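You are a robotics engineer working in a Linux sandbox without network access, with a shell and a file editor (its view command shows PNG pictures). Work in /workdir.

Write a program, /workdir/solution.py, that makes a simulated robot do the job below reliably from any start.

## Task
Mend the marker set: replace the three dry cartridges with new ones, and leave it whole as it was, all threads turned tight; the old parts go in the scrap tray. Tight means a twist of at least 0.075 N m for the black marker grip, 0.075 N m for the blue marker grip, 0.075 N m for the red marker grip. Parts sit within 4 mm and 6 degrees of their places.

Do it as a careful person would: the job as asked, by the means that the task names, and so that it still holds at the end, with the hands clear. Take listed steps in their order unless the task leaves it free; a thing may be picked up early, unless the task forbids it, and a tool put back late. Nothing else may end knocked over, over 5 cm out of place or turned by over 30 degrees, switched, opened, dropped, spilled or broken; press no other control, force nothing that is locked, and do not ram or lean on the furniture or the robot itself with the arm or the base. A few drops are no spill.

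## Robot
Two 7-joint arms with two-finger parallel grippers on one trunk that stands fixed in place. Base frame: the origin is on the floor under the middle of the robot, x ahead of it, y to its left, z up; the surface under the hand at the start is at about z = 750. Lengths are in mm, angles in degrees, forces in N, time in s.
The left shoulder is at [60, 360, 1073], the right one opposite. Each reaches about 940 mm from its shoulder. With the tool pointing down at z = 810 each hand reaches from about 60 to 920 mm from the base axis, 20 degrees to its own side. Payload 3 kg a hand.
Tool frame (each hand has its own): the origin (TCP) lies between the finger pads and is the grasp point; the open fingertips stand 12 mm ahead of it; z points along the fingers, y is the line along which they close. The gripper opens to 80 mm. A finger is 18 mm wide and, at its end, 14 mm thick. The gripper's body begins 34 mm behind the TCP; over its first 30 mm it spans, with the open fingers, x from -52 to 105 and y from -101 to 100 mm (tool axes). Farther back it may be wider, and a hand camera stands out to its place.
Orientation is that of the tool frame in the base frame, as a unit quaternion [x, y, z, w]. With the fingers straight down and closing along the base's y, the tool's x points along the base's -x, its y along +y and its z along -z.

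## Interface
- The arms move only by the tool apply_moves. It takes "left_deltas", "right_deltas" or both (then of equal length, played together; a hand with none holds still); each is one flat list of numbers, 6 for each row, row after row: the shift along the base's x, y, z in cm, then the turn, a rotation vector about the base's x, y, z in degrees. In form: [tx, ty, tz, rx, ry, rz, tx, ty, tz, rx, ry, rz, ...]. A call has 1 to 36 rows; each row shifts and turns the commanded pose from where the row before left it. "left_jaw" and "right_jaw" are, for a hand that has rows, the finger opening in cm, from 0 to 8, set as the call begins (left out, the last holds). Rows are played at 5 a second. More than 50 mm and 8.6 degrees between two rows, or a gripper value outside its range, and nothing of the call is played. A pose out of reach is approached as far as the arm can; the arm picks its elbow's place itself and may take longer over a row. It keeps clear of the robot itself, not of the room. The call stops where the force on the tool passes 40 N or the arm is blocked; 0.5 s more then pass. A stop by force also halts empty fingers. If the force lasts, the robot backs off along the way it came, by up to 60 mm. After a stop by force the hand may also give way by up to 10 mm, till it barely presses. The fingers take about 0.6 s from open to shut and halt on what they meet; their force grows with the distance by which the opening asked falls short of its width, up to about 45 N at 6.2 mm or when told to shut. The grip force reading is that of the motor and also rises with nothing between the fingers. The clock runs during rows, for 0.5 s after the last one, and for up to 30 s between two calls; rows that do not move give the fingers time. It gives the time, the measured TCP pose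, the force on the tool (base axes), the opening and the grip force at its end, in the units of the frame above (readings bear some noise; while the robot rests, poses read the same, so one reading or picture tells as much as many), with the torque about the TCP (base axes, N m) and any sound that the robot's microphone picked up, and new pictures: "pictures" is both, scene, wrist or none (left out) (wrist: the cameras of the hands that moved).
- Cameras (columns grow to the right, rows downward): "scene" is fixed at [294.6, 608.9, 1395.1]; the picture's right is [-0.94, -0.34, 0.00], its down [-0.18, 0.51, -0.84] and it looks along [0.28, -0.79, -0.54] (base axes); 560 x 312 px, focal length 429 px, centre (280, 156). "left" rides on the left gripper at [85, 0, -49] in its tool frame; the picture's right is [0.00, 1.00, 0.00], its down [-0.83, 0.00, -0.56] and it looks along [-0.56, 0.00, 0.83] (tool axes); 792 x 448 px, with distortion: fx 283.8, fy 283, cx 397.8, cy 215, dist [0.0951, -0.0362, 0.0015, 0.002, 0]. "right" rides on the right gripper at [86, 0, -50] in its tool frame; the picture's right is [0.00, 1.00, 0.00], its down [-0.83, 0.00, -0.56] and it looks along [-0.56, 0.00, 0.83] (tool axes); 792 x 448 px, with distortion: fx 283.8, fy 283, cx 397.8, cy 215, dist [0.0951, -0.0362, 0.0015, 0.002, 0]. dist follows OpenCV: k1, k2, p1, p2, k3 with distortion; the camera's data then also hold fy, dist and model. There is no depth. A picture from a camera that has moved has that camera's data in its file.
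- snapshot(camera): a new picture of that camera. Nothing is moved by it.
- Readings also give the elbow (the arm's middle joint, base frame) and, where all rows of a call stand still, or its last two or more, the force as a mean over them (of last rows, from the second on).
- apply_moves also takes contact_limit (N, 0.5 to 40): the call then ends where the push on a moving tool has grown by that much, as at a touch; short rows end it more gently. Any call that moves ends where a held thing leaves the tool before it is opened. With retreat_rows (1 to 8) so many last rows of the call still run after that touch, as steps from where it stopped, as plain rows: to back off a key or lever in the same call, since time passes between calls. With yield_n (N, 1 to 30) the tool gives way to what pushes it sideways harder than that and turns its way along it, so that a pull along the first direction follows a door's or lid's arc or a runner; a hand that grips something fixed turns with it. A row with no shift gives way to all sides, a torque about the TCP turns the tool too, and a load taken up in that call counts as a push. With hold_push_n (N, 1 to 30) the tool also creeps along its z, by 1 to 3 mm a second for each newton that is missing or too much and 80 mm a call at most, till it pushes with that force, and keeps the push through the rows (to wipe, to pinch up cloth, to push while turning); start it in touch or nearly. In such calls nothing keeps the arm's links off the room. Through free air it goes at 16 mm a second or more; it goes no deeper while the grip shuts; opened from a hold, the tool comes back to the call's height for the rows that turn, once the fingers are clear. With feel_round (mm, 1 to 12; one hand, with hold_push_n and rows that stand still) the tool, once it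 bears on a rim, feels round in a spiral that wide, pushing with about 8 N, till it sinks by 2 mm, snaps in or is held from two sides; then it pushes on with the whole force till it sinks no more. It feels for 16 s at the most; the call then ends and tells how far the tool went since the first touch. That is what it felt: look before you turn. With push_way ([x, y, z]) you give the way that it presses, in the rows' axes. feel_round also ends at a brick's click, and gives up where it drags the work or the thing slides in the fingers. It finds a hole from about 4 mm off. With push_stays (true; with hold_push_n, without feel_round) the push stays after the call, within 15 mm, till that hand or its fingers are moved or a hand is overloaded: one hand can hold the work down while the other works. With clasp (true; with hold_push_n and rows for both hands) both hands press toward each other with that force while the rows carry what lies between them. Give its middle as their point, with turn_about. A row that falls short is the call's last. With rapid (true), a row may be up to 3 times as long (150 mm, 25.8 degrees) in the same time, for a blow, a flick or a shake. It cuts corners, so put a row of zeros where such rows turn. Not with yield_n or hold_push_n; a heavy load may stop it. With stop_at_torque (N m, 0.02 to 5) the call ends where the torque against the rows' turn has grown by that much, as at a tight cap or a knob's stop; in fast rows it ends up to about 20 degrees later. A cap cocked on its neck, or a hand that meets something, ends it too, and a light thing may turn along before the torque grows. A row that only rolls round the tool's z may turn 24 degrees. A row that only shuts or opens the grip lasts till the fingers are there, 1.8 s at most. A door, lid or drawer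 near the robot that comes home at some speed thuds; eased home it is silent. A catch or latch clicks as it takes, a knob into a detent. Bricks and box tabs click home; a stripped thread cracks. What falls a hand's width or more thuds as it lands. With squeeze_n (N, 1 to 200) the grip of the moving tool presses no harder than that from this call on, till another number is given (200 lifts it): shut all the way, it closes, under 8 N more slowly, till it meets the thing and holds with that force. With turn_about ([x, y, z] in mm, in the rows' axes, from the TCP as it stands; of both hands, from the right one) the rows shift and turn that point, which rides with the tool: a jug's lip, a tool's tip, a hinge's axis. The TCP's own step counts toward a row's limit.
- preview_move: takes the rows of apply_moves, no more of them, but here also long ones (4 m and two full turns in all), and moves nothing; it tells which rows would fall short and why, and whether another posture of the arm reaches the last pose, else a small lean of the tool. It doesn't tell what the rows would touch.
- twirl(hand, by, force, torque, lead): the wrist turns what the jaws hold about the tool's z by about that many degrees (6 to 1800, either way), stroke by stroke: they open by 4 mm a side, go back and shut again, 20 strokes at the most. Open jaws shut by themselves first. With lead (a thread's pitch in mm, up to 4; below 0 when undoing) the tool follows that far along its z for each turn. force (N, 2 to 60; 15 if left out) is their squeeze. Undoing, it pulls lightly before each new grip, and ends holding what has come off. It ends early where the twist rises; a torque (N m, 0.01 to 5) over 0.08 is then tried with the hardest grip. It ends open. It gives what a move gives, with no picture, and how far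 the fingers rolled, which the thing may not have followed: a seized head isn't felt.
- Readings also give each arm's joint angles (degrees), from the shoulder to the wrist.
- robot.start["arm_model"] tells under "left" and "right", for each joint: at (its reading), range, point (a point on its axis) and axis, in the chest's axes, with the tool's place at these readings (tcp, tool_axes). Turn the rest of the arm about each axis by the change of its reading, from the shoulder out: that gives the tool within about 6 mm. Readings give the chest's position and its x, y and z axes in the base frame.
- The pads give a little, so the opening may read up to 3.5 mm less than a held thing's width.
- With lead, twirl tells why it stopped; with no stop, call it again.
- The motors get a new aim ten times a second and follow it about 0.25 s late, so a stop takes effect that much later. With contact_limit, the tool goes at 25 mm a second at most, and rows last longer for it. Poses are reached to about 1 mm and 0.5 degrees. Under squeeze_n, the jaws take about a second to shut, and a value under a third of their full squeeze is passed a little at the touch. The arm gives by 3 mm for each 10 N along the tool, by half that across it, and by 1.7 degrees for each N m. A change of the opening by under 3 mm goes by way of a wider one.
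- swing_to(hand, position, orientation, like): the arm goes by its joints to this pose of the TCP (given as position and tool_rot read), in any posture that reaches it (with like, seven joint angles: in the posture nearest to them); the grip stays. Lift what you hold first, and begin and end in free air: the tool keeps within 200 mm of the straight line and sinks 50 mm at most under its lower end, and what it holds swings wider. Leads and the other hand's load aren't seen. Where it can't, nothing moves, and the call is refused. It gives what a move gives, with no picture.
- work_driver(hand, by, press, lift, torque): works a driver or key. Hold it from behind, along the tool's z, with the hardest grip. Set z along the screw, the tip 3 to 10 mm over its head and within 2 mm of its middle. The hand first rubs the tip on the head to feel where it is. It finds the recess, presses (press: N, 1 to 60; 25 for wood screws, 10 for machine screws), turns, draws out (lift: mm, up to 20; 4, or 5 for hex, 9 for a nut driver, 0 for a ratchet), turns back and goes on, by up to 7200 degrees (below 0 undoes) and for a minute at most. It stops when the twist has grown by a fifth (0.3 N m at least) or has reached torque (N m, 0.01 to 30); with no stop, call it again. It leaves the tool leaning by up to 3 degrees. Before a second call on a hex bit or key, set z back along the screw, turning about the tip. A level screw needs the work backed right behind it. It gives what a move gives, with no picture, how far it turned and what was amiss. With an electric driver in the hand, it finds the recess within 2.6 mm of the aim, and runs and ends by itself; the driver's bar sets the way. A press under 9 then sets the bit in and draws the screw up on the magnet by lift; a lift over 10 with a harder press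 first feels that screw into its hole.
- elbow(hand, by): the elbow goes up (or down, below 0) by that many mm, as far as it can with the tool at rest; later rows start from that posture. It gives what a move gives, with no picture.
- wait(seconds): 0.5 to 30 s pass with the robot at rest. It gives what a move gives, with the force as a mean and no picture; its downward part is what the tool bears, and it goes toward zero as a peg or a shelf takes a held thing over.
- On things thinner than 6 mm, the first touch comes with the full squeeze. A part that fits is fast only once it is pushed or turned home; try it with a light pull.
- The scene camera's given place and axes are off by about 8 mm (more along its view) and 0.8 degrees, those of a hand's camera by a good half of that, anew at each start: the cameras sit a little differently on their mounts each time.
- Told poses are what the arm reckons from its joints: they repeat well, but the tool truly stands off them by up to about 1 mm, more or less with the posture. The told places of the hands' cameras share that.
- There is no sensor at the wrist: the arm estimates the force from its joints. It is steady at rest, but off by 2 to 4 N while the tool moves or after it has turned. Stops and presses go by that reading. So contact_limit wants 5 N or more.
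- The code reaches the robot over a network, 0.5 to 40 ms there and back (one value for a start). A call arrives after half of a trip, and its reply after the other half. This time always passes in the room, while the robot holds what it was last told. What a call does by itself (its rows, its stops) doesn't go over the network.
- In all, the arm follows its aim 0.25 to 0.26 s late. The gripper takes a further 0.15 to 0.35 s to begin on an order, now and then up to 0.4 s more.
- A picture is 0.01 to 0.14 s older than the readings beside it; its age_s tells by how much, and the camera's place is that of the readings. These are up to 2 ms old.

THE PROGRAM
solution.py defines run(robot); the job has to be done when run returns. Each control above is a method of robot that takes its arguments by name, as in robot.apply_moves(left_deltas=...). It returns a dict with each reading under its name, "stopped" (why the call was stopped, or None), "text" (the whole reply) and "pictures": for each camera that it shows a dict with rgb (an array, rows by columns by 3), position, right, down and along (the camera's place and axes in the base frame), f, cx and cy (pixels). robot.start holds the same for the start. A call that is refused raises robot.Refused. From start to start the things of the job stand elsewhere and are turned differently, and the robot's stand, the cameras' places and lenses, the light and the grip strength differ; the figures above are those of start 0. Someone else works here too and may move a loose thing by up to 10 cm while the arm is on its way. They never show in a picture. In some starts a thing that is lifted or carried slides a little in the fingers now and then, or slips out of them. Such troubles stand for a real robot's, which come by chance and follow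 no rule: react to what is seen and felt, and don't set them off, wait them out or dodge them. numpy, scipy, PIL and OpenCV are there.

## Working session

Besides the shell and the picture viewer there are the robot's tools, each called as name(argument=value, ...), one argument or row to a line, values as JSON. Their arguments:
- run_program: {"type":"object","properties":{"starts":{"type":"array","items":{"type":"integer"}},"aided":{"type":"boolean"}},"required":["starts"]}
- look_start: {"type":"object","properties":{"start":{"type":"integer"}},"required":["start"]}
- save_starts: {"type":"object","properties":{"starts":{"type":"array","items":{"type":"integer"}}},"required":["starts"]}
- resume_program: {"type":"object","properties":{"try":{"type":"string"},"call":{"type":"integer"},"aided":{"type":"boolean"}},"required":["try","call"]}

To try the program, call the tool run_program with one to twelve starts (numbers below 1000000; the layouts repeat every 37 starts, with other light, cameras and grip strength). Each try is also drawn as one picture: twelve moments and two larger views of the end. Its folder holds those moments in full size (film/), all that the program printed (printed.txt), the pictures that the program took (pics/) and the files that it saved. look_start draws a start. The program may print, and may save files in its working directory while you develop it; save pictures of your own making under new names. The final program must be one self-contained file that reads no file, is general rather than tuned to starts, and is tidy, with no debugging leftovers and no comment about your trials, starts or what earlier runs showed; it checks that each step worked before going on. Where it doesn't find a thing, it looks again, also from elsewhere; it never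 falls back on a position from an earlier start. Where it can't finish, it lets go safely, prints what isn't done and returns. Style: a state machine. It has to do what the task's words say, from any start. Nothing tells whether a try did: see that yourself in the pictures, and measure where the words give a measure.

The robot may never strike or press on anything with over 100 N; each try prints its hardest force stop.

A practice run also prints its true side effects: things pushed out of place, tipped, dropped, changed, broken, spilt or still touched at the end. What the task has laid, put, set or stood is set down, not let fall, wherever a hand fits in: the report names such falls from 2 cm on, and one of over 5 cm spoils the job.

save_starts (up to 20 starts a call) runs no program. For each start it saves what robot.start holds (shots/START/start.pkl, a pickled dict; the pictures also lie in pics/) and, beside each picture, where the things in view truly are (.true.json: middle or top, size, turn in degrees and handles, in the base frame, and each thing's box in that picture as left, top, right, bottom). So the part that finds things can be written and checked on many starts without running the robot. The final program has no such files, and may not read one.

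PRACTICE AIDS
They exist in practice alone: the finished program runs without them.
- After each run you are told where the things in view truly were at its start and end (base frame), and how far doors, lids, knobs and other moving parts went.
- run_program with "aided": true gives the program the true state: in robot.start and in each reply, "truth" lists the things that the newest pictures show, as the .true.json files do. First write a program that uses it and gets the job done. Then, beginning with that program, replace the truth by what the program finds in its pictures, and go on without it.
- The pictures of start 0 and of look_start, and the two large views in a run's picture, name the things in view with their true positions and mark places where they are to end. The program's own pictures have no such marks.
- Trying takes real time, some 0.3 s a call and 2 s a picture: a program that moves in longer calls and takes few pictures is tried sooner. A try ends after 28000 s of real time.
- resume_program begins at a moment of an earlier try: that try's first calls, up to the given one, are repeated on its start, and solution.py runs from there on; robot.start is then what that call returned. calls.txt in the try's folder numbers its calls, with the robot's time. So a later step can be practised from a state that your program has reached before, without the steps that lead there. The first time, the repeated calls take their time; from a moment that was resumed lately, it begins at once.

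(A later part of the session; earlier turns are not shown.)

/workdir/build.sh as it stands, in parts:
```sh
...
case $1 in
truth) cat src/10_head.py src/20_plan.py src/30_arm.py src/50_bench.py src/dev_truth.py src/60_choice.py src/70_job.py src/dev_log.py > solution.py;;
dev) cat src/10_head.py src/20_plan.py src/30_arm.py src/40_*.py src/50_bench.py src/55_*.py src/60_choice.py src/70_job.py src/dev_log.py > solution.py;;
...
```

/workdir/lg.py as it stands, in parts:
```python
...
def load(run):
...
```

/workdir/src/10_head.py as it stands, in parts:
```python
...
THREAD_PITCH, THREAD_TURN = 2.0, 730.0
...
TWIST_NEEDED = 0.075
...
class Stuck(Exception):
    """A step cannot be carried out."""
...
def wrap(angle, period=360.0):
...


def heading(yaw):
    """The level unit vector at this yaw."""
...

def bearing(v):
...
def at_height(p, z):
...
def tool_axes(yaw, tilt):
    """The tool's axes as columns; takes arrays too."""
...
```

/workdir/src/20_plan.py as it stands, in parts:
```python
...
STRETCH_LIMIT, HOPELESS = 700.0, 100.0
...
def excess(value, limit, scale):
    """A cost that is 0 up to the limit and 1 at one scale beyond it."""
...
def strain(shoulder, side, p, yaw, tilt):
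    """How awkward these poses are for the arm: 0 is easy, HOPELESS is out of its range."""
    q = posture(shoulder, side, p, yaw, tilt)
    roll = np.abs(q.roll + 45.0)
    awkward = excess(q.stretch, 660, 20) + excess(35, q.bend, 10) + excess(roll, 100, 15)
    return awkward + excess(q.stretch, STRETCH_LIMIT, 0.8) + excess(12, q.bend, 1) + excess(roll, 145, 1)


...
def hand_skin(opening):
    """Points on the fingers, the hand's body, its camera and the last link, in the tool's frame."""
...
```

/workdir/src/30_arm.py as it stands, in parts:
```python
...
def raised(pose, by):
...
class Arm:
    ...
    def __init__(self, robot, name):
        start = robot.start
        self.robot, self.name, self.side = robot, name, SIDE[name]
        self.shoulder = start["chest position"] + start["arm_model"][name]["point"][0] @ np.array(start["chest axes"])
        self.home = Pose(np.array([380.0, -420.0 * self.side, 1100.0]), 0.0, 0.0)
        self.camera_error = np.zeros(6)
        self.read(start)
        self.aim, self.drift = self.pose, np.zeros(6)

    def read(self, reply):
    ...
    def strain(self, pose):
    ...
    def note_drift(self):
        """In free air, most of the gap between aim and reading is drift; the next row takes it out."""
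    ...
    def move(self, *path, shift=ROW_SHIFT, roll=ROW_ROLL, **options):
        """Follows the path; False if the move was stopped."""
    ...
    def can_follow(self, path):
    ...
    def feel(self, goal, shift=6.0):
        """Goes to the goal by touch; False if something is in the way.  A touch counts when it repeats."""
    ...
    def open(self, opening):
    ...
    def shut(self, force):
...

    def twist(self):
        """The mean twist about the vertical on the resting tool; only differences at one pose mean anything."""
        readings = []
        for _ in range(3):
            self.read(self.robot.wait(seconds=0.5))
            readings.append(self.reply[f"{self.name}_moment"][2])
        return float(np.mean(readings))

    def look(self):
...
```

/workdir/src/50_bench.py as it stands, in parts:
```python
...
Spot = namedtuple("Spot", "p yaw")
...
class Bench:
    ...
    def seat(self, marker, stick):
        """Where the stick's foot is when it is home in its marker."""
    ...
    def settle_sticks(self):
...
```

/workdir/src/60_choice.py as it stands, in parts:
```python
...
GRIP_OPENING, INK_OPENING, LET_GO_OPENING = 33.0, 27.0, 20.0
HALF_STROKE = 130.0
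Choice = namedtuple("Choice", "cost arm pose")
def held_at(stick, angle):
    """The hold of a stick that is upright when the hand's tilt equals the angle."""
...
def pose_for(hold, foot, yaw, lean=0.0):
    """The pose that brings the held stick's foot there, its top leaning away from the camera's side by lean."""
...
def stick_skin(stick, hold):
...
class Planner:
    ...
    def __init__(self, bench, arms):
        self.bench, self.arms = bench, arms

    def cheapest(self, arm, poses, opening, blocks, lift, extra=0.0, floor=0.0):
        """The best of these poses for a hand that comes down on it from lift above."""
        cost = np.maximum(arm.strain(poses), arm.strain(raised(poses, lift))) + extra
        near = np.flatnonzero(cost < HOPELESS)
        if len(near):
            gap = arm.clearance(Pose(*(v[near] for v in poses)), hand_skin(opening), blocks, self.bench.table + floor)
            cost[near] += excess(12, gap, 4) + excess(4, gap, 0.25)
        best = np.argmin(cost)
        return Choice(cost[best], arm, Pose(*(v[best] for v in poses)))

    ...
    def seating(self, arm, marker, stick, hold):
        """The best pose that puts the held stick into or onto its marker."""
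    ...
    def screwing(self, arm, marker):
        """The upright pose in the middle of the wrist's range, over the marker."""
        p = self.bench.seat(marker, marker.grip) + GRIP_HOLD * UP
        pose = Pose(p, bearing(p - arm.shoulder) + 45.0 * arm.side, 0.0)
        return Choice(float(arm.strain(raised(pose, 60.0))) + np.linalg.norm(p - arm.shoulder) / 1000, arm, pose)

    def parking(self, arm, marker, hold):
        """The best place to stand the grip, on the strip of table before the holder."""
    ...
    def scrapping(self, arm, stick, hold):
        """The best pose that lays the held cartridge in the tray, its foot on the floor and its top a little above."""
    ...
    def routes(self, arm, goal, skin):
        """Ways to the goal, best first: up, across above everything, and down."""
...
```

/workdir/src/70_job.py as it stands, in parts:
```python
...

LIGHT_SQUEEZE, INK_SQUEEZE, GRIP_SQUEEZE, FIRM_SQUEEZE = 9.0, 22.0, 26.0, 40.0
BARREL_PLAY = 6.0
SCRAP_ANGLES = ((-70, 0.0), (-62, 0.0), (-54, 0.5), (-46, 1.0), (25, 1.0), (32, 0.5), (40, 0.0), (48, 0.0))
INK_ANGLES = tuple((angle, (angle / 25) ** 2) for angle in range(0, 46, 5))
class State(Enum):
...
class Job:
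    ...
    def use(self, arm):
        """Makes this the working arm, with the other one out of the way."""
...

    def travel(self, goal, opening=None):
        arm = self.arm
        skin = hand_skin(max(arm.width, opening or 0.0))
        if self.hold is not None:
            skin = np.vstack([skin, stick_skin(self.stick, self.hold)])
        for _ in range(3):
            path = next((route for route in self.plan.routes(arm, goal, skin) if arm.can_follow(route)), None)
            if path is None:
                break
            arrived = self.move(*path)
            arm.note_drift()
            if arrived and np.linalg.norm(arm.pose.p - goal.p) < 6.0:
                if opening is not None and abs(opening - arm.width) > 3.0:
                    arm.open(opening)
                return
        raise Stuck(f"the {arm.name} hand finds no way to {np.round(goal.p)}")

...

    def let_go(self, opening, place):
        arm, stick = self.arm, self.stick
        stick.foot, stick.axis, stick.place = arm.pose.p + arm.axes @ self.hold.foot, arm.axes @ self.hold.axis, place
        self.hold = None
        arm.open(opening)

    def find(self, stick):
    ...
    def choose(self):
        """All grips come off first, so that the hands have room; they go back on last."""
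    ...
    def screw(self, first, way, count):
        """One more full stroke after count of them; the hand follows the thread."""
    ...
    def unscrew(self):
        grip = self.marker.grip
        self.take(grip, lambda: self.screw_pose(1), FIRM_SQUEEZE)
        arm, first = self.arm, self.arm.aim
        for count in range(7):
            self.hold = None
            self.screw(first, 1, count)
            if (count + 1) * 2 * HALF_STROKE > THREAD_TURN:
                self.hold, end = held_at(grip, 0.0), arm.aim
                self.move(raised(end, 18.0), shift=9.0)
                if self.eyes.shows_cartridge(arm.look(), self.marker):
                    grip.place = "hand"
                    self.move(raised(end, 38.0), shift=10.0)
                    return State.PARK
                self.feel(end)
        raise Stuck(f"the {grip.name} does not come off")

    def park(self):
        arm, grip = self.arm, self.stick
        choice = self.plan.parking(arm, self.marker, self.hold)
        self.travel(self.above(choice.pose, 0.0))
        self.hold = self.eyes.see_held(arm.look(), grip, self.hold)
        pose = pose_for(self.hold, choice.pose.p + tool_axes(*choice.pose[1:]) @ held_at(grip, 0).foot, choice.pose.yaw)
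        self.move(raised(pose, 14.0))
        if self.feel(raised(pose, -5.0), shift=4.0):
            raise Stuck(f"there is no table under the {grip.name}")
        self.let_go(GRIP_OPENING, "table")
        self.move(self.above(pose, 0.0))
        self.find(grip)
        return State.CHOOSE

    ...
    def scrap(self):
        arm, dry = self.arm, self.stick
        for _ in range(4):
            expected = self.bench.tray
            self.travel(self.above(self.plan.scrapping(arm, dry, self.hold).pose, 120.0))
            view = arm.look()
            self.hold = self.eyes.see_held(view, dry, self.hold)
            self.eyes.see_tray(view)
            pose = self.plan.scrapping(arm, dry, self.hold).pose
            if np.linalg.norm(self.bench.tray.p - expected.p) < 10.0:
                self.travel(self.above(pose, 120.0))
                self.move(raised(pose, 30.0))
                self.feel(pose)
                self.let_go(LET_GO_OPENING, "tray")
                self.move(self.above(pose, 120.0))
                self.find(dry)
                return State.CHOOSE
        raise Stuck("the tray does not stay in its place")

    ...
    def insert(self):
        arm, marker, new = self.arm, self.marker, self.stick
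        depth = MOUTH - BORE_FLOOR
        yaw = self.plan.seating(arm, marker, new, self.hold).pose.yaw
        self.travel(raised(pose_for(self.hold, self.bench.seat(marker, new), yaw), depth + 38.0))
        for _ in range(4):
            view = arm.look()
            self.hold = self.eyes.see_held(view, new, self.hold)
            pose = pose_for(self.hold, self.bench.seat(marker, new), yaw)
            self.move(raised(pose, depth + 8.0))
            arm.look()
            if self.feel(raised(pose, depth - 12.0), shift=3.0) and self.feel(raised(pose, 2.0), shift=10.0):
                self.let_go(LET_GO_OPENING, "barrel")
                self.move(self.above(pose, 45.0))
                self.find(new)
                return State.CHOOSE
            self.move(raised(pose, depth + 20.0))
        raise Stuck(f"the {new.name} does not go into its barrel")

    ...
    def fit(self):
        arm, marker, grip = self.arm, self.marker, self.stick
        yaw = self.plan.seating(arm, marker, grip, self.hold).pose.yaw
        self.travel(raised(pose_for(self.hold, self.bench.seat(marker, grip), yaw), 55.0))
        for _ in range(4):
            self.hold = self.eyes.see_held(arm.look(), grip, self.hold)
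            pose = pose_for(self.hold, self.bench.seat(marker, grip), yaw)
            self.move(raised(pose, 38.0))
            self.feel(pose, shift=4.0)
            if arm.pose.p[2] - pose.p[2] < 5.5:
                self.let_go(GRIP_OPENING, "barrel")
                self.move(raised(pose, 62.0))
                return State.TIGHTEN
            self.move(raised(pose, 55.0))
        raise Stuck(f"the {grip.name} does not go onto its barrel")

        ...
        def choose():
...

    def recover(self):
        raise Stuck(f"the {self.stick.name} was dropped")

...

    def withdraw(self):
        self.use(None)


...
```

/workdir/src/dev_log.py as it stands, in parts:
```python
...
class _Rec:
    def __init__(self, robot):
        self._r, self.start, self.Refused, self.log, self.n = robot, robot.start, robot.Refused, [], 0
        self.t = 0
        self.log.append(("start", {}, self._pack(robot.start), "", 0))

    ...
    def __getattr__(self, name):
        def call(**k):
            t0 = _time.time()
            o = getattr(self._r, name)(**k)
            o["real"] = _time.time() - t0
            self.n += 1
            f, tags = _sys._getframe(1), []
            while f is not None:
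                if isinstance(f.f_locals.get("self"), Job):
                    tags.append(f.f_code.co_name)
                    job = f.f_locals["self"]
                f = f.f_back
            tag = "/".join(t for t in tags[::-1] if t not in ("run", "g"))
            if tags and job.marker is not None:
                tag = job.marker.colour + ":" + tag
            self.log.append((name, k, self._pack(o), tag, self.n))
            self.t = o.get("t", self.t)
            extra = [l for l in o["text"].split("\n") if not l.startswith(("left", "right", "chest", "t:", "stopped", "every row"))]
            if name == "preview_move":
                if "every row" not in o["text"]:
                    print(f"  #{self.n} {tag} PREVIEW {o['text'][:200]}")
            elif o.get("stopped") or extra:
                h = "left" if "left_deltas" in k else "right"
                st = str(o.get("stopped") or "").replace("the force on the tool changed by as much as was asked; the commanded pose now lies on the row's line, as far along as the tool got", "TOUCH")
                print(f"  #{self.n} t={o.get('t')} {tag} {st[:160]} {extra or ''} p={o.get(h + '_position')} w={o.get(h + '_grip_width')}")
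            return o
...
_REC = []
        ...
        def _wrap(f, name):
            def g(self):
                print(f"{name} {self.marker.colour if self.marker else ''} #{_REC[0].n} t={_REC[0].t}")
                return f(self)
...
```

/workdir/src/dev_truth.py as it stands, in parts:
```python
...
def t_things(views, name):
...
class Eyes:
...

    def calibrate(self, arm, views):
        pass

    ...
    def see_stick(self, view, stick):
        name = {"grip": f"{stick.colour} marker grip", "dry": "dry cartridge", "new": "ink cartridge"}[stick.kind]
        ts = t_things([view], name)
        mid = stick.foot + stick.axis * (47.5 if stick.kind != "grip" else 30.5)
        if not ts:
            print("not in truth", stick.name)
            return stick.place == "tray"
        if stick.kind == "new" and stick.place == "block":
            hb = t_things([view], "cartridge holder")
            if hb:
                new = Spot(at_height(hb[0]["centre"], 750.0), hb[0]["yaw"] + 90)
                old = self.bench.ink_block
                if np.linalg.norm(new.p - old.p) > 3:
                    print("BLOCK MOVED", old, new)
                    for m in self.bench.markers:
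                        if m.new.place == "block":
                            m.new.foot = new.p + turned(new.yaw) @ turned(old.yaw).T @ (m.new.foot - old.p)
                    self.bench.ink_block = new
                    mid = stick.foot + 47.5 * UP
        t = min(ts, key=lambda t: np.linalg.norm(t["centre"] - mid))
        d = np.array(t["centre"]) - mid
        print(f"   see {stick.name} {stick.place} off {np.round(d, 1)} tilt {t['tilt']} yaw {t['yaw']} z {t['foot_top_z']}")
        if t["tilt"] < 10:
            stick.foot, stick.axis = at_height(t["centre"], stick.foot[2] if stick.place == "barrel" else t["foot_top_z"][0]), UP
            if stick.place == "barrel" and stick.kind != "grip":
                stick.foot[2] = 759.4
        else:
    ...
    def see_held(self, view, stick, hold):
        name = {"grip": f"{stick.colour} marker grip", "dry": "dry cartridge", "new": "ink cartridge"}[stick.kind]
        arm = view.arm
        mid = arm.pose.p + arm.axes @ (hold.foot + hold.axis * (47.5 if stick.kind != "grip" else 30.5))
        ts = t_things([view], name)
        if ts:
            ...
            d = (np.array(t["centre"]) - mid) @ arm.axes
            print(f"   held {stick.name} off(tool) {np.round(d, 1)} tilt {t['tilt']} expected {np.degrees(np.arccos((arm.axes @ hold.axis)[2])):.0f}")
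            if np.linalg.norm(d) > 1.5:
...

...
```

View /workdir/start0/pics/000_right.png

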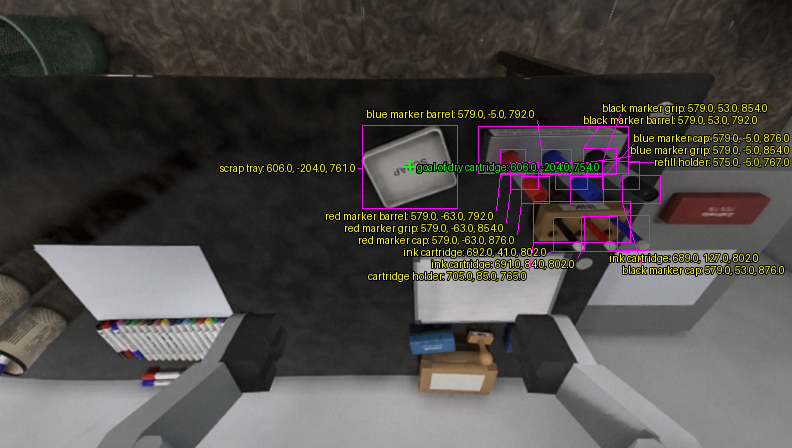

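View /workdir/start0/pics/000_scene.png

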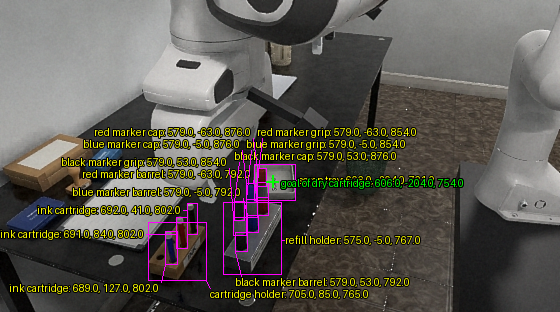

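```bash
cd /workdir && python3 - <<'EOF'
import re
def sub(path, old, new):
    s=open(path).read(); assert s.count(old)==1,(path,old,s.count(old)); open(path,'w').write(s.replace(old,new))
sub('src/20_plan.py','''    awkward = excess(q.stretch, 660, 20) + excess(35, q.bend, 10) + excess(roll, 100, 15)
''','''    sideways = np.sin(np.radians(tilt)) * np.sin(np.radians(yaw - bearing(p - shoulder)))
    awkward = excess(q.stretch, 660, 20) + excess(35, q.bend, 10) + excess(roll, 100, 15) + (sideways / 0.4) ** 2
''')
sub('src/30_arm.py','np.array([380.0, -420.0 * self.side, 1100.0])','np.array([620.0, -510.0 * self.side, 1010.0])')
sub('src/30_arm.py','''    def twist(self):
        """The mean twist about the vertical on the resting tool; only differences at one pose mean anything."""
        readings = []
        for _ in range(3):
            self.read(self.robot.wait(seconds=0.5))
            readings.append(self.reply[f"{self.name}_moment"][2])
        return float(np.mean(readings))
''','''    def twirl(self, squeeze, torque):
        """Screws down what lies between the fingers; True once the twist has risen to the torque."""
        self.read(self.robot.twirl(hand=self.name, by=200, force=squeeze, torque=torque, lead=THREAD_PITCH))
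        self.aim = self.pose._replace(tilt=0.0)
        return "rose to the torque" in (self.reply["stopped"] or "")

    def raise_elbow(self):
        """Tilted poses push the elbow aside; this brings it back over the shoulder."""
        if 25.0 < abs(self.reply[f"{self.name}_joint angles"][2]):
            self.read(self.robot.elbow(hand=self.name, by=400))
            self.note_drift()
''')
sub('src/60_choice.py','''        self.bench, self.arms = bench, arms

''','''        self.bench, self.arms, self.refused = bench, arms, []

''')
sub('src/60_choice.py','''        near = np.flatnonzero(cost < HOPELESS)
''','''        for choice in self.refused:
            alike = (np.abs(poses.yaw - choice.pose.yaw) < 12.0) & (np.abs(poses.tilt - choice.pose.tilt) < 5.0)
            cost += 4 * HOPELESS * (choice.arm is arm) * alike * (np.linalg.norm(poses.p - choice.pose.p, axis=-1) < 30.0)
        near = np.flatnonzero(cost < HOPELESS)
''')
sub('src/60_choice.py','''        return Choice(float(arm.strain(raised(pose, 60.0))) + np.linalg.norm(p - arm.shoulder) / 1000, arm, pose)
''','''        cost = float(arm.strain(raised(pose, 60.0))) + np.linalg.norm(p - arm.shoulder) / 1000
        return Choice(cost + 4 * HOPELESS * any(choice.arm is arm for choice in self.refused), arm, pose)
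''')
s=open('src/70_job.py').read()
a=s.index('    def travel(self'); b=s.index('    def let_go(')
s=s[:a]+'''    def try_travel(self, goal, onward=()):
        """Goes to the goal above everything, if the arm can get there and further along the onward path."""
        arm = self.arm
        skin = hand_skin(max(arm.width, GRIP_OPENING))
        if self.hold is not None:
            skin = np.vstack([skin, stick_skin(self.stick, self.hold)])
        elif abs(arm.aim.tilt) < 1.0:
            arm.raise_elbow()
        for _ in range(3):
            path = next((route for route in self.plan.routes(arm, goal, skin) if arm.can_follow([*route, *onward])), None)
            if path is None:
                break
            arrived = self.move(*path)
            arm.note_drift()
            if arrived and np.linalg.norm(arm.pose.p - goal.p) < 6.0:
                return True
        return False

    def travel(self, goal):
        if not self.try_travel(goal):
            raise Stuck(f"the {self.arm.name} hand finds no way to {np.round(goal.p)}")

    def above(self, pose, by):
        return pose._replace(p=at_height(pose.p, max(pose.p[2] + by, self.bench.table + 135.0)))

    def approach(self, choose, height, purpose):
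        """Goes above the best pose that an arm can really reach, and gives that pose."""
        self.plan.refused = []
        for _ in range(10):
            choice = choose()
            if choice.cost > 3 * HOPELESS:
                break
            self.use(choice.arm)
            if self.try_travel(self.above(choice.pose, height), [choice.pose]):
                return choice.pose
            self.plan.refused.append(choice)
        raise Stuck(f"no hand can reach a pose to {purpose}")

    def take(self, stick, choose, squeeze):
        """Grips the stick, after a look from just above it; plans anew if it has been moved."""
        grip = stick.kind == "grip"
        opening = GRIP_OPENING if grip else INK_OPENING
        for _ in range(5):
            expected = stick.foot + stick.hold * stick.axis
            grasp = self.approach(choose, 58.0 if grip else 45.0, f"grip the {stick.name}")
            hover = self.arm.aim
            if abs(opening - self.arm.width) > 3.0:
                self.arm.open(opening)
            self.find(stick)
            shift = stick.foot + stick.hold * stick.axis - expected
            if np.linalg.norm(shift) > 6.0:
                continue
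            grasp = grasp._replace(p=grasp.p + shift)
            self.move(raised(grasp, 50.0 if grip else 28.0))
            if self.feel(grasp, shift=10.0):
                self.arm.shut(squeeze)
                if abs(self.arm.width - 2 * stick.radius + 0.8) < 2.8:
                    self.stick, self.hold = stick, held_at(stick, grasp.tilt)
                    return
                self.arm.open(opening)
            self.move(hover)
        raise Stuck(f"the {stick.name} cannot be gripped")

'''+s[b:]
s=s.replace('''        choice = self.plan.parking(arm, self.marker, self.hold)
        self.travel(self.above(choice.pose, 0.0))
        self.hold = self.eyes.see_held(arm.look(), grip, self.hold)
        pose = pose_for(self.hold, choice.pose.p + tool_axes(*choice.pose[1:]) @ held_at(grip, 0).foot, choice.pose.yaw)
''','''        pose = self.approach(lambda: self.plan.parking(arm, self.marker, self.hold), 0.0, f"stand the {grip.name} down")
        foot = pose.p + tool_axes(*pose[1:]) @ self.hold.foot
        self.hold = self.eyes.see_held(arm.look(), grip, self.hold)
        pose = pose_for(self.hold, foot, pose.yaw)
''')
s=s.replace('''            self.travel(self.above(self.plan.scrapping(arm, dry, self.hold).pose, 120.0))
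''','''            self.approach(lambda: self.plan.scrapping(arm, dry, self.hold), 120.0, f"lay the {dry.name} down")
''')
s=s.replace('''        yaw = self.plan.seating(arm, marker, new, self.hold).pose.yaw
        self.travel(raised(pose_for(self.hold, self.bench.seat(marker, new), yaw), depth + 38.0))
''','''        yaw = self.approach(lambda: self.plan.seating(arm, marker, new, self.hold), depth + 38.0, f"put the {new.name} in").yaw
''')
s=s.replace('''        yaw = self.plan.seating(arm, marker, grip, self.hold).pose.yaw
        self.travel(raised(pose_for(self.hold, self.bench.seat(marker, grip), yaw), 55.0))
''','''        yaw = self.approach(lambda: self.plan.seating(arm, marker, grip, self.hold), 55.0, f"put the {grip.name} on").yaw
''')
a=s.index('        for count in range(7):\n            self.screw(first, -1, count)'); b=s.index('    def recover(')
s=s[:a]+'''        for count in range(3):
            self.screw(first, -1, count)
        middle = arm.aim._replace(yaw=first.yaw - HALF_STROKE)
        arm.open(GRIP_OPENING)
        arm.move(middle)
        if not any(arm.twirl(TWIRL_SQUEEZE, TWIST_ASKED) for _ in range(4)):
            raise Stuck(f"the {grip.name} does not get tight")
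        marker.tight = True
        arm.shut(LIGHT_SQUEEZE)
        arm.move(arm.aim._replace(yaw=arm.aim.yaw + BARREL_PLAY))
        arm.open(GRIP_OPENING)
        self.move(raised(arm.aim, 60.0))
        self.bench.settle_sticks()
        self.find(grip)
        return State.CHOOSE

'''+s[b:]
s=s.replace('''LIGHT_SQUEEZE, INK_SQUEEZE, GRIP_SQUEEZE, FIRM_SQUEEZE = 9.0, 22.0, 26.0, 40.0
BARREL_PLAY = 6.0
''','''LIGHT_SQUEEZE, TWIRL_SQUEEZE, INK_SQUEEZE, GRIP_SQUEEZE, FIRM_SQUEEZE = 7.0, 20.0, 22.0, 22.0, 40.0
TWIST_ASKED, BARREL_PLAY = 1.7 * TWIST_NEEDED, 3.5
''')
s=s.replace('''    def withdraw(self):
        self.use(None)''','''    def withdraw(self):
        self.use(None)
        self.arms[0].look(), self.arms[1].look()''')
open('src/70_job.py','w').write(s)
EOF
cat >> src/dev_truth.py <<'EOF'
EOF
python3 - <<'EOF'
p='/workdir/src/dev_log.py'
s=open(p).read()
s=s.replace('''            self.t = o.get("t", self.t)
''','''            self.t = o.get("t", self.t)
            if o.get("pictures"):
                for th in o.get("truth") or []:
                    if th["name"] in ("scrap tray", "refill holder", "cartridge holder") and "centre" in th:
                        was = self.seen.setdefault(th["name"], th)
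                        if np.linalg.norm(np.subtract(was["centre"], th["centre"])) > 3.5:
                            print(f"  #{self.n} {tag} MOVED {th['name']} {was['centre']} {was['yaw']} -> {th['centre']} {th['yaw']}")
                            self.seen[th["name"]] = th
''').replace("        self.t = 0\n","        self.t, self.seen = 0, {}\n")
s=s.replace('''            elif o.get("stopped") or extra:
                h = "left" if "left_deltas" in k else "right"
''','''            elif name != "elbow" and (o.get("stopped") or extra) and not any(w in str(o.get("stopped")) for w in ("changed by as much", "rose to the torque")):
                h = k.get("hand") or ("left" if "left_deltas" in k else "right")
''')
s=s.replace('''print(f"{name} {self.marker.colour if self.marker else ''} #{_REC[0].n} t={_REC[0].t}")''','''print(f"{name[:4]}.{self.marker.colour[:3] if self.marker else ''}#{_REC[0].n}", end=" ")''')
open(p,'w').write(s)
p='/workdir/src/dev_truth.py'
s=open(p).read()
s=s.replace('''        print(f"   see {stick''','''        if np.linalg.norm(d) > 4 and stick.place != "tray": print(f"   see {stick''')
s=s.replace('''            print(f"   held {stick''','''            if np.linalg.norm(d) > 3.5 or abs(t['tilt'] - np.degrees(np.arccos((arm.axes @ hold.axis)[2]))) > 3: print(f"   held {stick''')
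s=s.replace('''        ts = t_things([view], name)
        mid = stick.foot''','''        ts = t_things([view], name)
        self.see_holder(view)
        mid = stick.foot''')
s=s.replace('''        arm = view.arm
        mid =''','''        arm = view.arm
        self.see_holder(view)
        mid =''')
s=s.replace('''    def calibrate(''','''    def see_holder(self, view):
        b = self.bench
        h = t_things([view], "refill holder")
        if h:
            yaw = wrap(h[0]["yaw"] + 90, 180.0)
            new = Spot(at_height(h[0]["centre"], 750.0) + 4 * heading(yaw), yaw)
            if np.linalg.norm(new.p - b.holder.p) > 1.6 or abs(new.yaw - b.holder.yaw) > 1.5:
                print("holder", b.holder, new)
                b.holder = new
                b.settle_sticks()

    def calibrate(''')
open(p,'w').write(s)
EOF
./build.sh truth; python3 - <<'EOF'
import sys; sys.path.insert(0,'/workdir')
from lg import *
L=load('013_start0')
for name,k,o,tag,n in L:
    if name=='twirl': print(o['stopped'], '|', o['text'][:600])
print([ (t['name'],t.get('yaw'),t.get('size')) for t in L[0][2]['truth']])
EOF
grep -l elbow runs/*/calls.txt; grep -h -i -A3 "elbow" runs/*/printed.txt | head -30
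```

```text
1049 solution.py
the twist at the wrist rose to the torque asked for | t: 232.4
left_position: [379.5, 419.7, 1100.7]
left_tool_rot: [-0.001, 1.0, 0.0, 0.001]
left_wrist_force: [-1.3, 0.4, -0.6]
left_mean force: [-1.33, 0.33, -0.65]
left_moment: [-0.23, -0.03, 0.03]
left_grip_width: 79.9
left_grip_force: 0.0
left_joint angles: [-2.6, -42.7, -6.9, 152.4, -4.9, 70.1, -6.0]
left_elbow: [-94.1, 363.0, 1361.1]
right_position: [578.7, -6.1, 862.8]
right_tool_rot: [-0.312, 0.95, 0.005, 0.002]
right_wrist_force: [3.2, -1.4, 0.6]
right_mean force: [3.32, -1.46, 0.31]
right_moment: [0.05, 0.35, -0.22]
right_grip_width: 34.3
right_grip_force: 0.1
right_joint angles: [23.3, 
[('black marker barrel', -90.0, [20.0, 24.0, 74.0]), ('ink cartridge', -88.0, [12.0, 12.0, 95.0]), ('blue marker barrel', -90.0, [20.0, 24.0, 74.0]), ('ink cartridge', -88.0, [12.0, 12.0, 95.0]), ('red marker barrel', -90.0, [20.0, 24.0, 74.0]), ('ink cartridge', -88.0, [12.0, 12.0, 95.0]), ('black marker grip', -90.0, [22.0, 22.0, 61.0]), ('black marker cap', -90.0, [18.0, 18.0, 34.0]), ('blue marker grip', -90.0, [22.0, 22.0, 61.0]), ('blue marker cap', -90.0, [18.0, 18.0, 34.0]), ('red marker grip', -90.0, [22.0, 22.0, 61.0]), ('red marker cap', -90.0, [18.0, 18.0, 34.0]), ('scrap tray', -68.0, [119.0, 94.0]), ('scrap tray', -68.0, [125.0, 100.0, 22.0]), ('refill holder', -90.0, [180.0, 56.0, 34.0]), ('cartridge holder', -88.0, [124.0, 60.0, 30.0])]
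['right_elbow: [246.0, -262.1, 1322.0]', 'chest position: [-0.0, -0.1, 1073.2]', 'chest axes: [[1.0, 0.0, 0.0], [0.0, 1.0, 0.0], [0.0, 0.0, 1.0]]', 'fingers rolled: 748.0', 'strokes: 7', 'stopped: the twist at the wrist rose to the torque asked for']
4 rel t=227.8 r [578.6, -63.5, 862.3] e[25.3, 0.6, -0.1] F[-1.8, 0.5, 2.8] M[0.17, -0.11, 0.13] w 34.3/0.0 j7 6.1
   T [('red marker barrel', [579.0, -63.0, 792.0], -94.0, 0, [755.0, 829.0], [20.0, 24.0, 74.0]), ('red marker grip', [579.0, -63.0, 854.0], 105.0, 0, [823.0, 884.0], [22.0, 22.0, 61.0])]
SQUEEZE 3
```

run_program(
  starts=[1,2,3,4,5,7,8,9,10,11,12,13],
  aided=true,
)

```text
start 1: the program ran to its end; ended at 591 s after 359 calls; force stops 0; side effects: none; picture: runs/014_start1/film.png
truly, at the start (base frame, mm): black marker barrel middle [729.0, 103.0, 792.0], turned -90.0 degrees; ink cartridge middle [803.0, 63.0, 802.0], turned -104.0 degrees; blue marker barrel middle [729.0, 45.0, 792.0], turned -90.0 degrees; ink cartridge middle [823.0, 146.0, 802.0], turned -104.0 degrees; red marker barrel middle [729.0, -13.0, 792.0], turned -90.0 degrees; ink cartridge middle [813.0, 104.0, 802.0], turned -104.0 degrees; black marker grip middle [729.0, 103.0, 854.0], turned -90.0 degrees; black marker cap middle [729.0, 103.0, 876.0], turned -90.0 degrees; blue marker grip middle [729.0, 45.0, 854.0], turned -90.0 degrees; blue marker cap middle [729.0, 45.0, 876.0], turned -90.0 degrees; red marker grip middle [729.0, -13.0, 854.0], turned -90.0 degrees; red marker cap middle [729.0, -13.0, 876.0], turned -90.0 degrees; scrap tray top [864.0, -56.0, 754.0], turned -89.0 degrees; refill holder middle [725.0, 45.0, 767.0], turned -90.0 degrees
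truly, at the end (base frame, mm): black marker barrel middle [729.0, 103.0, 792.0], turned -90.0 degrees; blue marker barrel middle [729.0, 45.0, 792.0], turned -89.0 degrees; red marker barrel middle [729.0, -13.0, 792.0], turned -90.0 degrees; black marker grip middle [729.0, 103.0, 854.0], turned -147.0 degrees; black marker cap middle [729.0, 103.0, 876.0], turned -147.0 degrees; blue marker grip middle [729.0, 45.0, 854.0], turned -139.0 degrees; blue marker cap middle [729.0, 45.0, 876.0], turned -139.0 degrees; red marker grip middle [729.0, -13.0, 854.0], turned 34.0 degrees; red marker cap middle [729.0, -13.0, 876.0], turned 34.0 degrees; dry cartridge middle [841.0, -43.0, 760.0], turned -23.0 degrees; dry cartridge middle [862.0, -50.0, 760.0], turned 150.0 degrees; dry cartridge middle [874.0, -54.0, 760.0], turned 151.0 degrees; scrap tray top [864.0, -56.0, 754.0], turned -89.0 degrees
SURV.#0 UNSC.red#30 PARK.red#52 UNSC.blu#62 PARK.blu#83 UNSC.bla#93 PARK.bla#111 PULL.red#121 SCRA.red#131 PULL.blu#141 SCRA.blu#149 PULL.bla#159 SCRA.bla#167 FETC.red#177 INSE.red#188 FETC.blu#198 INSE.blu#206 FETC.bla#216 INSE.bla#224 PICK.red#234 FIT.red#243 TIGH.red#252 PICK.blu#275 FIT.blu#285 TIGH.blu#294 PICK.bla#317 FIT.bla#323 TIGH.bla#332 INSP.bla#355 calls 359 robot time 590.5 real 540 cpu 13

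start 2: the program ran to its end; ended at 611 s after 370 calls; force stops 0; side effects: none; picture: runs/014_start2/film.png
truly, at the start (base frame, mm): black marker barrel middle [679.0, 3.0, 792.0], turned -90.0 degrees; ink cartridge middle [748.0, 11.0, 802.0], turned -120.0 degrees; blue marker barrel middle [679.0, -55.0, 792.0], turned -90.0 degrees; ink cartridge middle [791.0, 85.0, 802.0], turned -120.0 degrees; red marker barrel middle [679.0, -113.0, 792.0], turned -90.0 degrees; ink cartridge middle [769.0, 48.0, 802.0], turned -120.0 degrees; black marker grip middle [679.0, 3.0, 854.0], turned -90.0 degrees; black marker cap middle [679.0, 3.0, 876.0], turned -90.0 degrees; blue marker grip middle [679.0, -55.0, 854.0], turned -90.0 degrees; blue marker cap middle [679.0, -55.0, 876.0], turned -90.0 degrees; red marker grip middle [679.0, -113.0, 854.0], turned -90.0 degrees; red marker cap middle [679.0, -113.0, 876.0], turned -90.0 degrees; scrap tray top [802.0, -209.0, 754.0], turned -90.0 degrees; refill holder middle [675.0, -55.0, 767.0], turned -90.0 degrees; cartridge holder middle [782.0, 41.0, 765.0], turned -120.0 degrees; scrap tray middle [802.0, -209.0, 761.0], turned -90.0 degrees
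truly, at the end (base frame, mm): black marker barrel middle [679.0, 3.0, 792.0], turned -91.0 degrees; blue marker barrel middle [679.0, -55.0, 792.0], turned -90.0 degrees; red marker barrel middle [679.0, -113.0, 792.0], turned -90.0 degrees; black marker grip middle [679.0, 3.0, 854.0], turned -41.0 degrees; black marker cap middle [679.0, 3.0, 876.0], turned -41.0 degrees; blue marker grip middle [679.0, -55.0, 854.0], turned -132.0 degrees; blue marker cap middle [679.0, -55.0, 876.0], turned -132.0 degrees; red marker grip middle [679.0, -113.0, 854.0], turned 26.0 degrees; red marker cap middle [679.0, -113.0, 876.0], turned 26.0 degrees; dry cartridge middle [773.0, -204.0, 760.0], turned -179.0 degrees; dry cartridge middle [821.0, -205.0, 760.0], turned 165.0 degrees; dry cartridge middle [789.0, -205.0, 760.0], turned -178.0 degrees; scrap tray top [802.0, -209.0, 754.0], turned -90.0 degrees; scrap tray middle [802.0, -209.0, 761.0], turned -90.0 degrees
SURV.#0 UNSC.red#30 PARK.red#52 UNSC.blu#62 PARK.blu#80 UNSC.bla#90 PARK.bla#112 PULL.red#122 SCRA.red#132 PULL.blu#142   #143 blue:pull/take/approach/try_travel PREVIEW right hand would fall short: row 21, 22 (row 21: joint 5 at its end (1 is at the shoulder); short by 24.0 mm and 1.0 degrees; no clear posture reaches the last pose from here; it does with the tool tu
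  #144 blue:pull/take/approach/try_travel PREVIEW right hand would fall short: row 20, 21, 22 (row 20: joint 5 at its end (1 is at the shoulder); short by 11.0 mm and 1.0 degrees; no clear posture reaches the last pose from here; it does with the too
  #145 blue:pull/take/approach/try_travel PREVIEW right hand would fall short: row 28, 29, 30 (row 28: joint 5 at its end (1 is at the shoulder); short by 11.0 mm and 1.0 degrees; no clear posture reaches the last pose from here; it does with the too
  #146 blue:pull/take/approach/try_travel PREVIEW right hand would fall short: row 31, 32, 33 (row 31: joint 5 at its end (1 is at the shoulder); short by 11.0 mm and 1.0 degrees; no clear posture reaches the last pose from here; it does with the too
  #147 blue:pull/take/approach/try_travel PREVIEW right hand would fall short: row 29, 30, 31 (row 29: joint 5 at its end (1 is at the shoulder); short by 11.0 mm and 1.0 degrees; no clear posture reaches the last pose from here; it does with the too
SCRA.blu#155 PULL.bla#165 SCRA.bla#173 FETC.red#183 INSE.red#194 FETC.blu#204 INSE.blu#212 FETC.bla#222 INSE.bla#230 PICK.red#240 FIT.red#249 TIGH.red#258 PICK.blu#281 FIT.blu#291 TIGH.blu#300 PICK.bla#325 FIT.bla#331 TIGH.bla#340 INSP.bla#366 calls 370 robot time 611.0 real 531 cpu 19

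start 3: the program ran to its end; ended at 621 s after 369 calls; force stops 0; side effects: none; picture: runs/014_start3/film.png
truly, at the start (base frame, mm): black marker barrel middle [679.0, 3.0, 792.0], turned -90.0 degrees; ink cartridge middle [789.0, -9.0, 802.0], turned -97.0 degrees; blue marker barrel middle [679.0, -55.0, 792.0], turned -90.0 degrees; ink cartridge middle [800.0, 77.0, 802.0], turned -97.0 degrees; red marker barrel middle [679.0, -113.0, 792.0], turned -90.0 degrees; ink cartridge middle [795.0, 34.0, 802.0], turned -97.0 degrees; black marker grip middle [679.0, 3.0, 854.0], turned -90.0 degrees; black marker cap middle [679.0, 3.0, 876.0], turned -90.0 degrees; blue marker grip middle [679.0, -55.0, 854.0], turned -90.0 degrees; blue marker cap middle [679.0, -55.0, 876.0], turned -90.0 degrees; red marker grip middle [679.0, -113.0, 854.0], turned -90.0 degrees; red marker cap middle [679.0, -113.0, 876.0], turned -90.0 degrees; scrap tray top [685.0, -248.0, 754.0], turned -92.0 degrees; scrap tray middle [685.0, -248.0, 761.0], turned -92.0 degrees; refill holder middle [675.0, -55.0, 767.0], turned -90.0 degrees
truly, at the end (base frame, mm): black marker barrel middle [679.0, 3.0, 792.0], turned -90.0 degrees; blue marker barrel middle [679.0, -55.0, 792.0], turned -91.0 degrees; red marker barrel middle [679.0, -112.0, 792.0], turned -90.0 degrees; black marker grip middle [679.0, 3.0, 854.0], turned -37.0 degrees; black marker cap middle [679.0, 3.0, 876.0], turned -37.0 degrees; blue marker grip middle [679.0, -55.0, 854.0], turned -128.0 degrees; blue marker cap middle [679.0, -55.0, 876.0], turned -128.0 degrees; red marker grip middle [679.0, -112.0, 854.0], turned 108.0 degrees; red marker cap middle [679.0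, -112.0, 876.0], turned 108.0 degrees; dry cartridge middle [657.0, -243.0, 760.0], turned 178.0 degrees; dry cartridge middle [712.0, -247.0, 760.0], turned 179.0 degrees; dry cartridge middle [683.0, -245.0, 760.0], turned -1.0 degrees; scrap tray top [685.0, -248.0, 754.0], turned -92.0 degrees; scrap tray middle [685.0, -248.0, 761.0], turned -92.0 degrees
SURV.#0 UNSC.red#30 PARK.red#52 UNSC.blu#62 PARK.blu#80 UNSC.bla#90 PARK.bla#111 PULL.red#121 SCRA.red#131 PULL.blu#141   #142 blue:pull/take/approach/try_travel PREVIEW right hand would fall short: row 20, 21, 22 (row 20: joint 5 at its end (1 is at the shoulder); short by 11.0 mm and 1.0 degrees; no clear posture reaches the last pose from here; it does with the too
  #143 blue:pull/take/approach/try_travel PREVIEW right hand would fall short: row 20, 21, 22 (row 20: joint 5 at its end (1 is at the shoulder); short by 8.0 mm and 1.0 degrees; no clear posture reaches the last pose from here; it does with the tool
  #144 blue:pull/take/approach/try_travel PREVIEW right hand would fall short: row 28, 29, 30 (row 28: joint 5 at its end (1 is at the shoulder); short by 18.0 mm and 0.0 degrees; no clear posture reaches the last pose from here; it does with the too
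  #145 blue:pull/take/approach/try_travel PREVIEW right hand would fall short: row 31, 32, 33 (row 31: joint 5 at its end (1 is at the shoulder); short by 12.0 mm and 1.0 degrees; no clear posture reaches the last pose from here; it does with the too
  #146 blue:pull/take/approach/try_travel PREVIEW right hand would fall short: row 29, 30, 31 (row 29: joint 5 at its end (1 is at the shoulder); short by 18.0 mm and 0.0 degrees; no clear posture reaches the last pose from here; it does with the too
SCRA.blu#154 PULL.bla#164 SCRA.bla#172 FETC.red#182 INSE.red#193 FETC.blu#203 INSE.blu#211 FETC.bla#221 INSE.bla#231 PICK.red#241 FIT.red#248 TIGH.red#257 PICK.blu#280 FIT.blu#290 TIGH.blu#299 PICK.bla#324 FIT.bla#330 TIGH.bla#339 INSP.bla#365 calls 369 robot time 620.6 real 542 cpu 21

start 4: the program ran to its end; ended at 609 s after 373 calls; force stops 0; side effects: none; picture: runs/014_start4/film.png
truly, at the start (base frame, mm): black marker barrel middle [579.0, 53.0, 792.0], turned -90.0 degrees; ink cartridge middle [691.0, 8.0, 802.0], turned -101.0 degrees; blue marker barrel middle [579.0, -5.0, 792.0], turned -90.0 degrees; ink cartridge middle [708.0, 93.0, 802.0], turned -101.0 degrees; red marker barrel middle [579.0, -63.0, 792.0], turned -90.0 degrees; ink cartridge middle [700.0, 51.0, 802.0], turned -101.0 degrees; black marker grip middle [579.0, 53.0, 854.0], turned -90.0 degrees; black marker cap middle [579.0, 53.0, 876.0], turned -90.0 degrees; blue marker grip middle [579.0, -5.0, 854.0], turned -90.0 degrees; blue marker cap middle [579.0, -5.0, 876.0], turned -90.0 degrees; red marker grip middle [579.0, -63.0, 854.0], turned -90.0 degrees; red marker cap middle [579.0, -63.0, 876.0], turned -90.0 degrees; scrap tray top [610.0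, -178.0, 754.0], turned -89.0 degrees; scrap tray middle [610.0, -178.0, 761.0], turned -89.0 degrees; refill holder middle [575.0, -5.0, 767.0], turned -90.0 degrees; cartridge holder middle [713.0, 48.0, 765.0], turned -101.0 degrees
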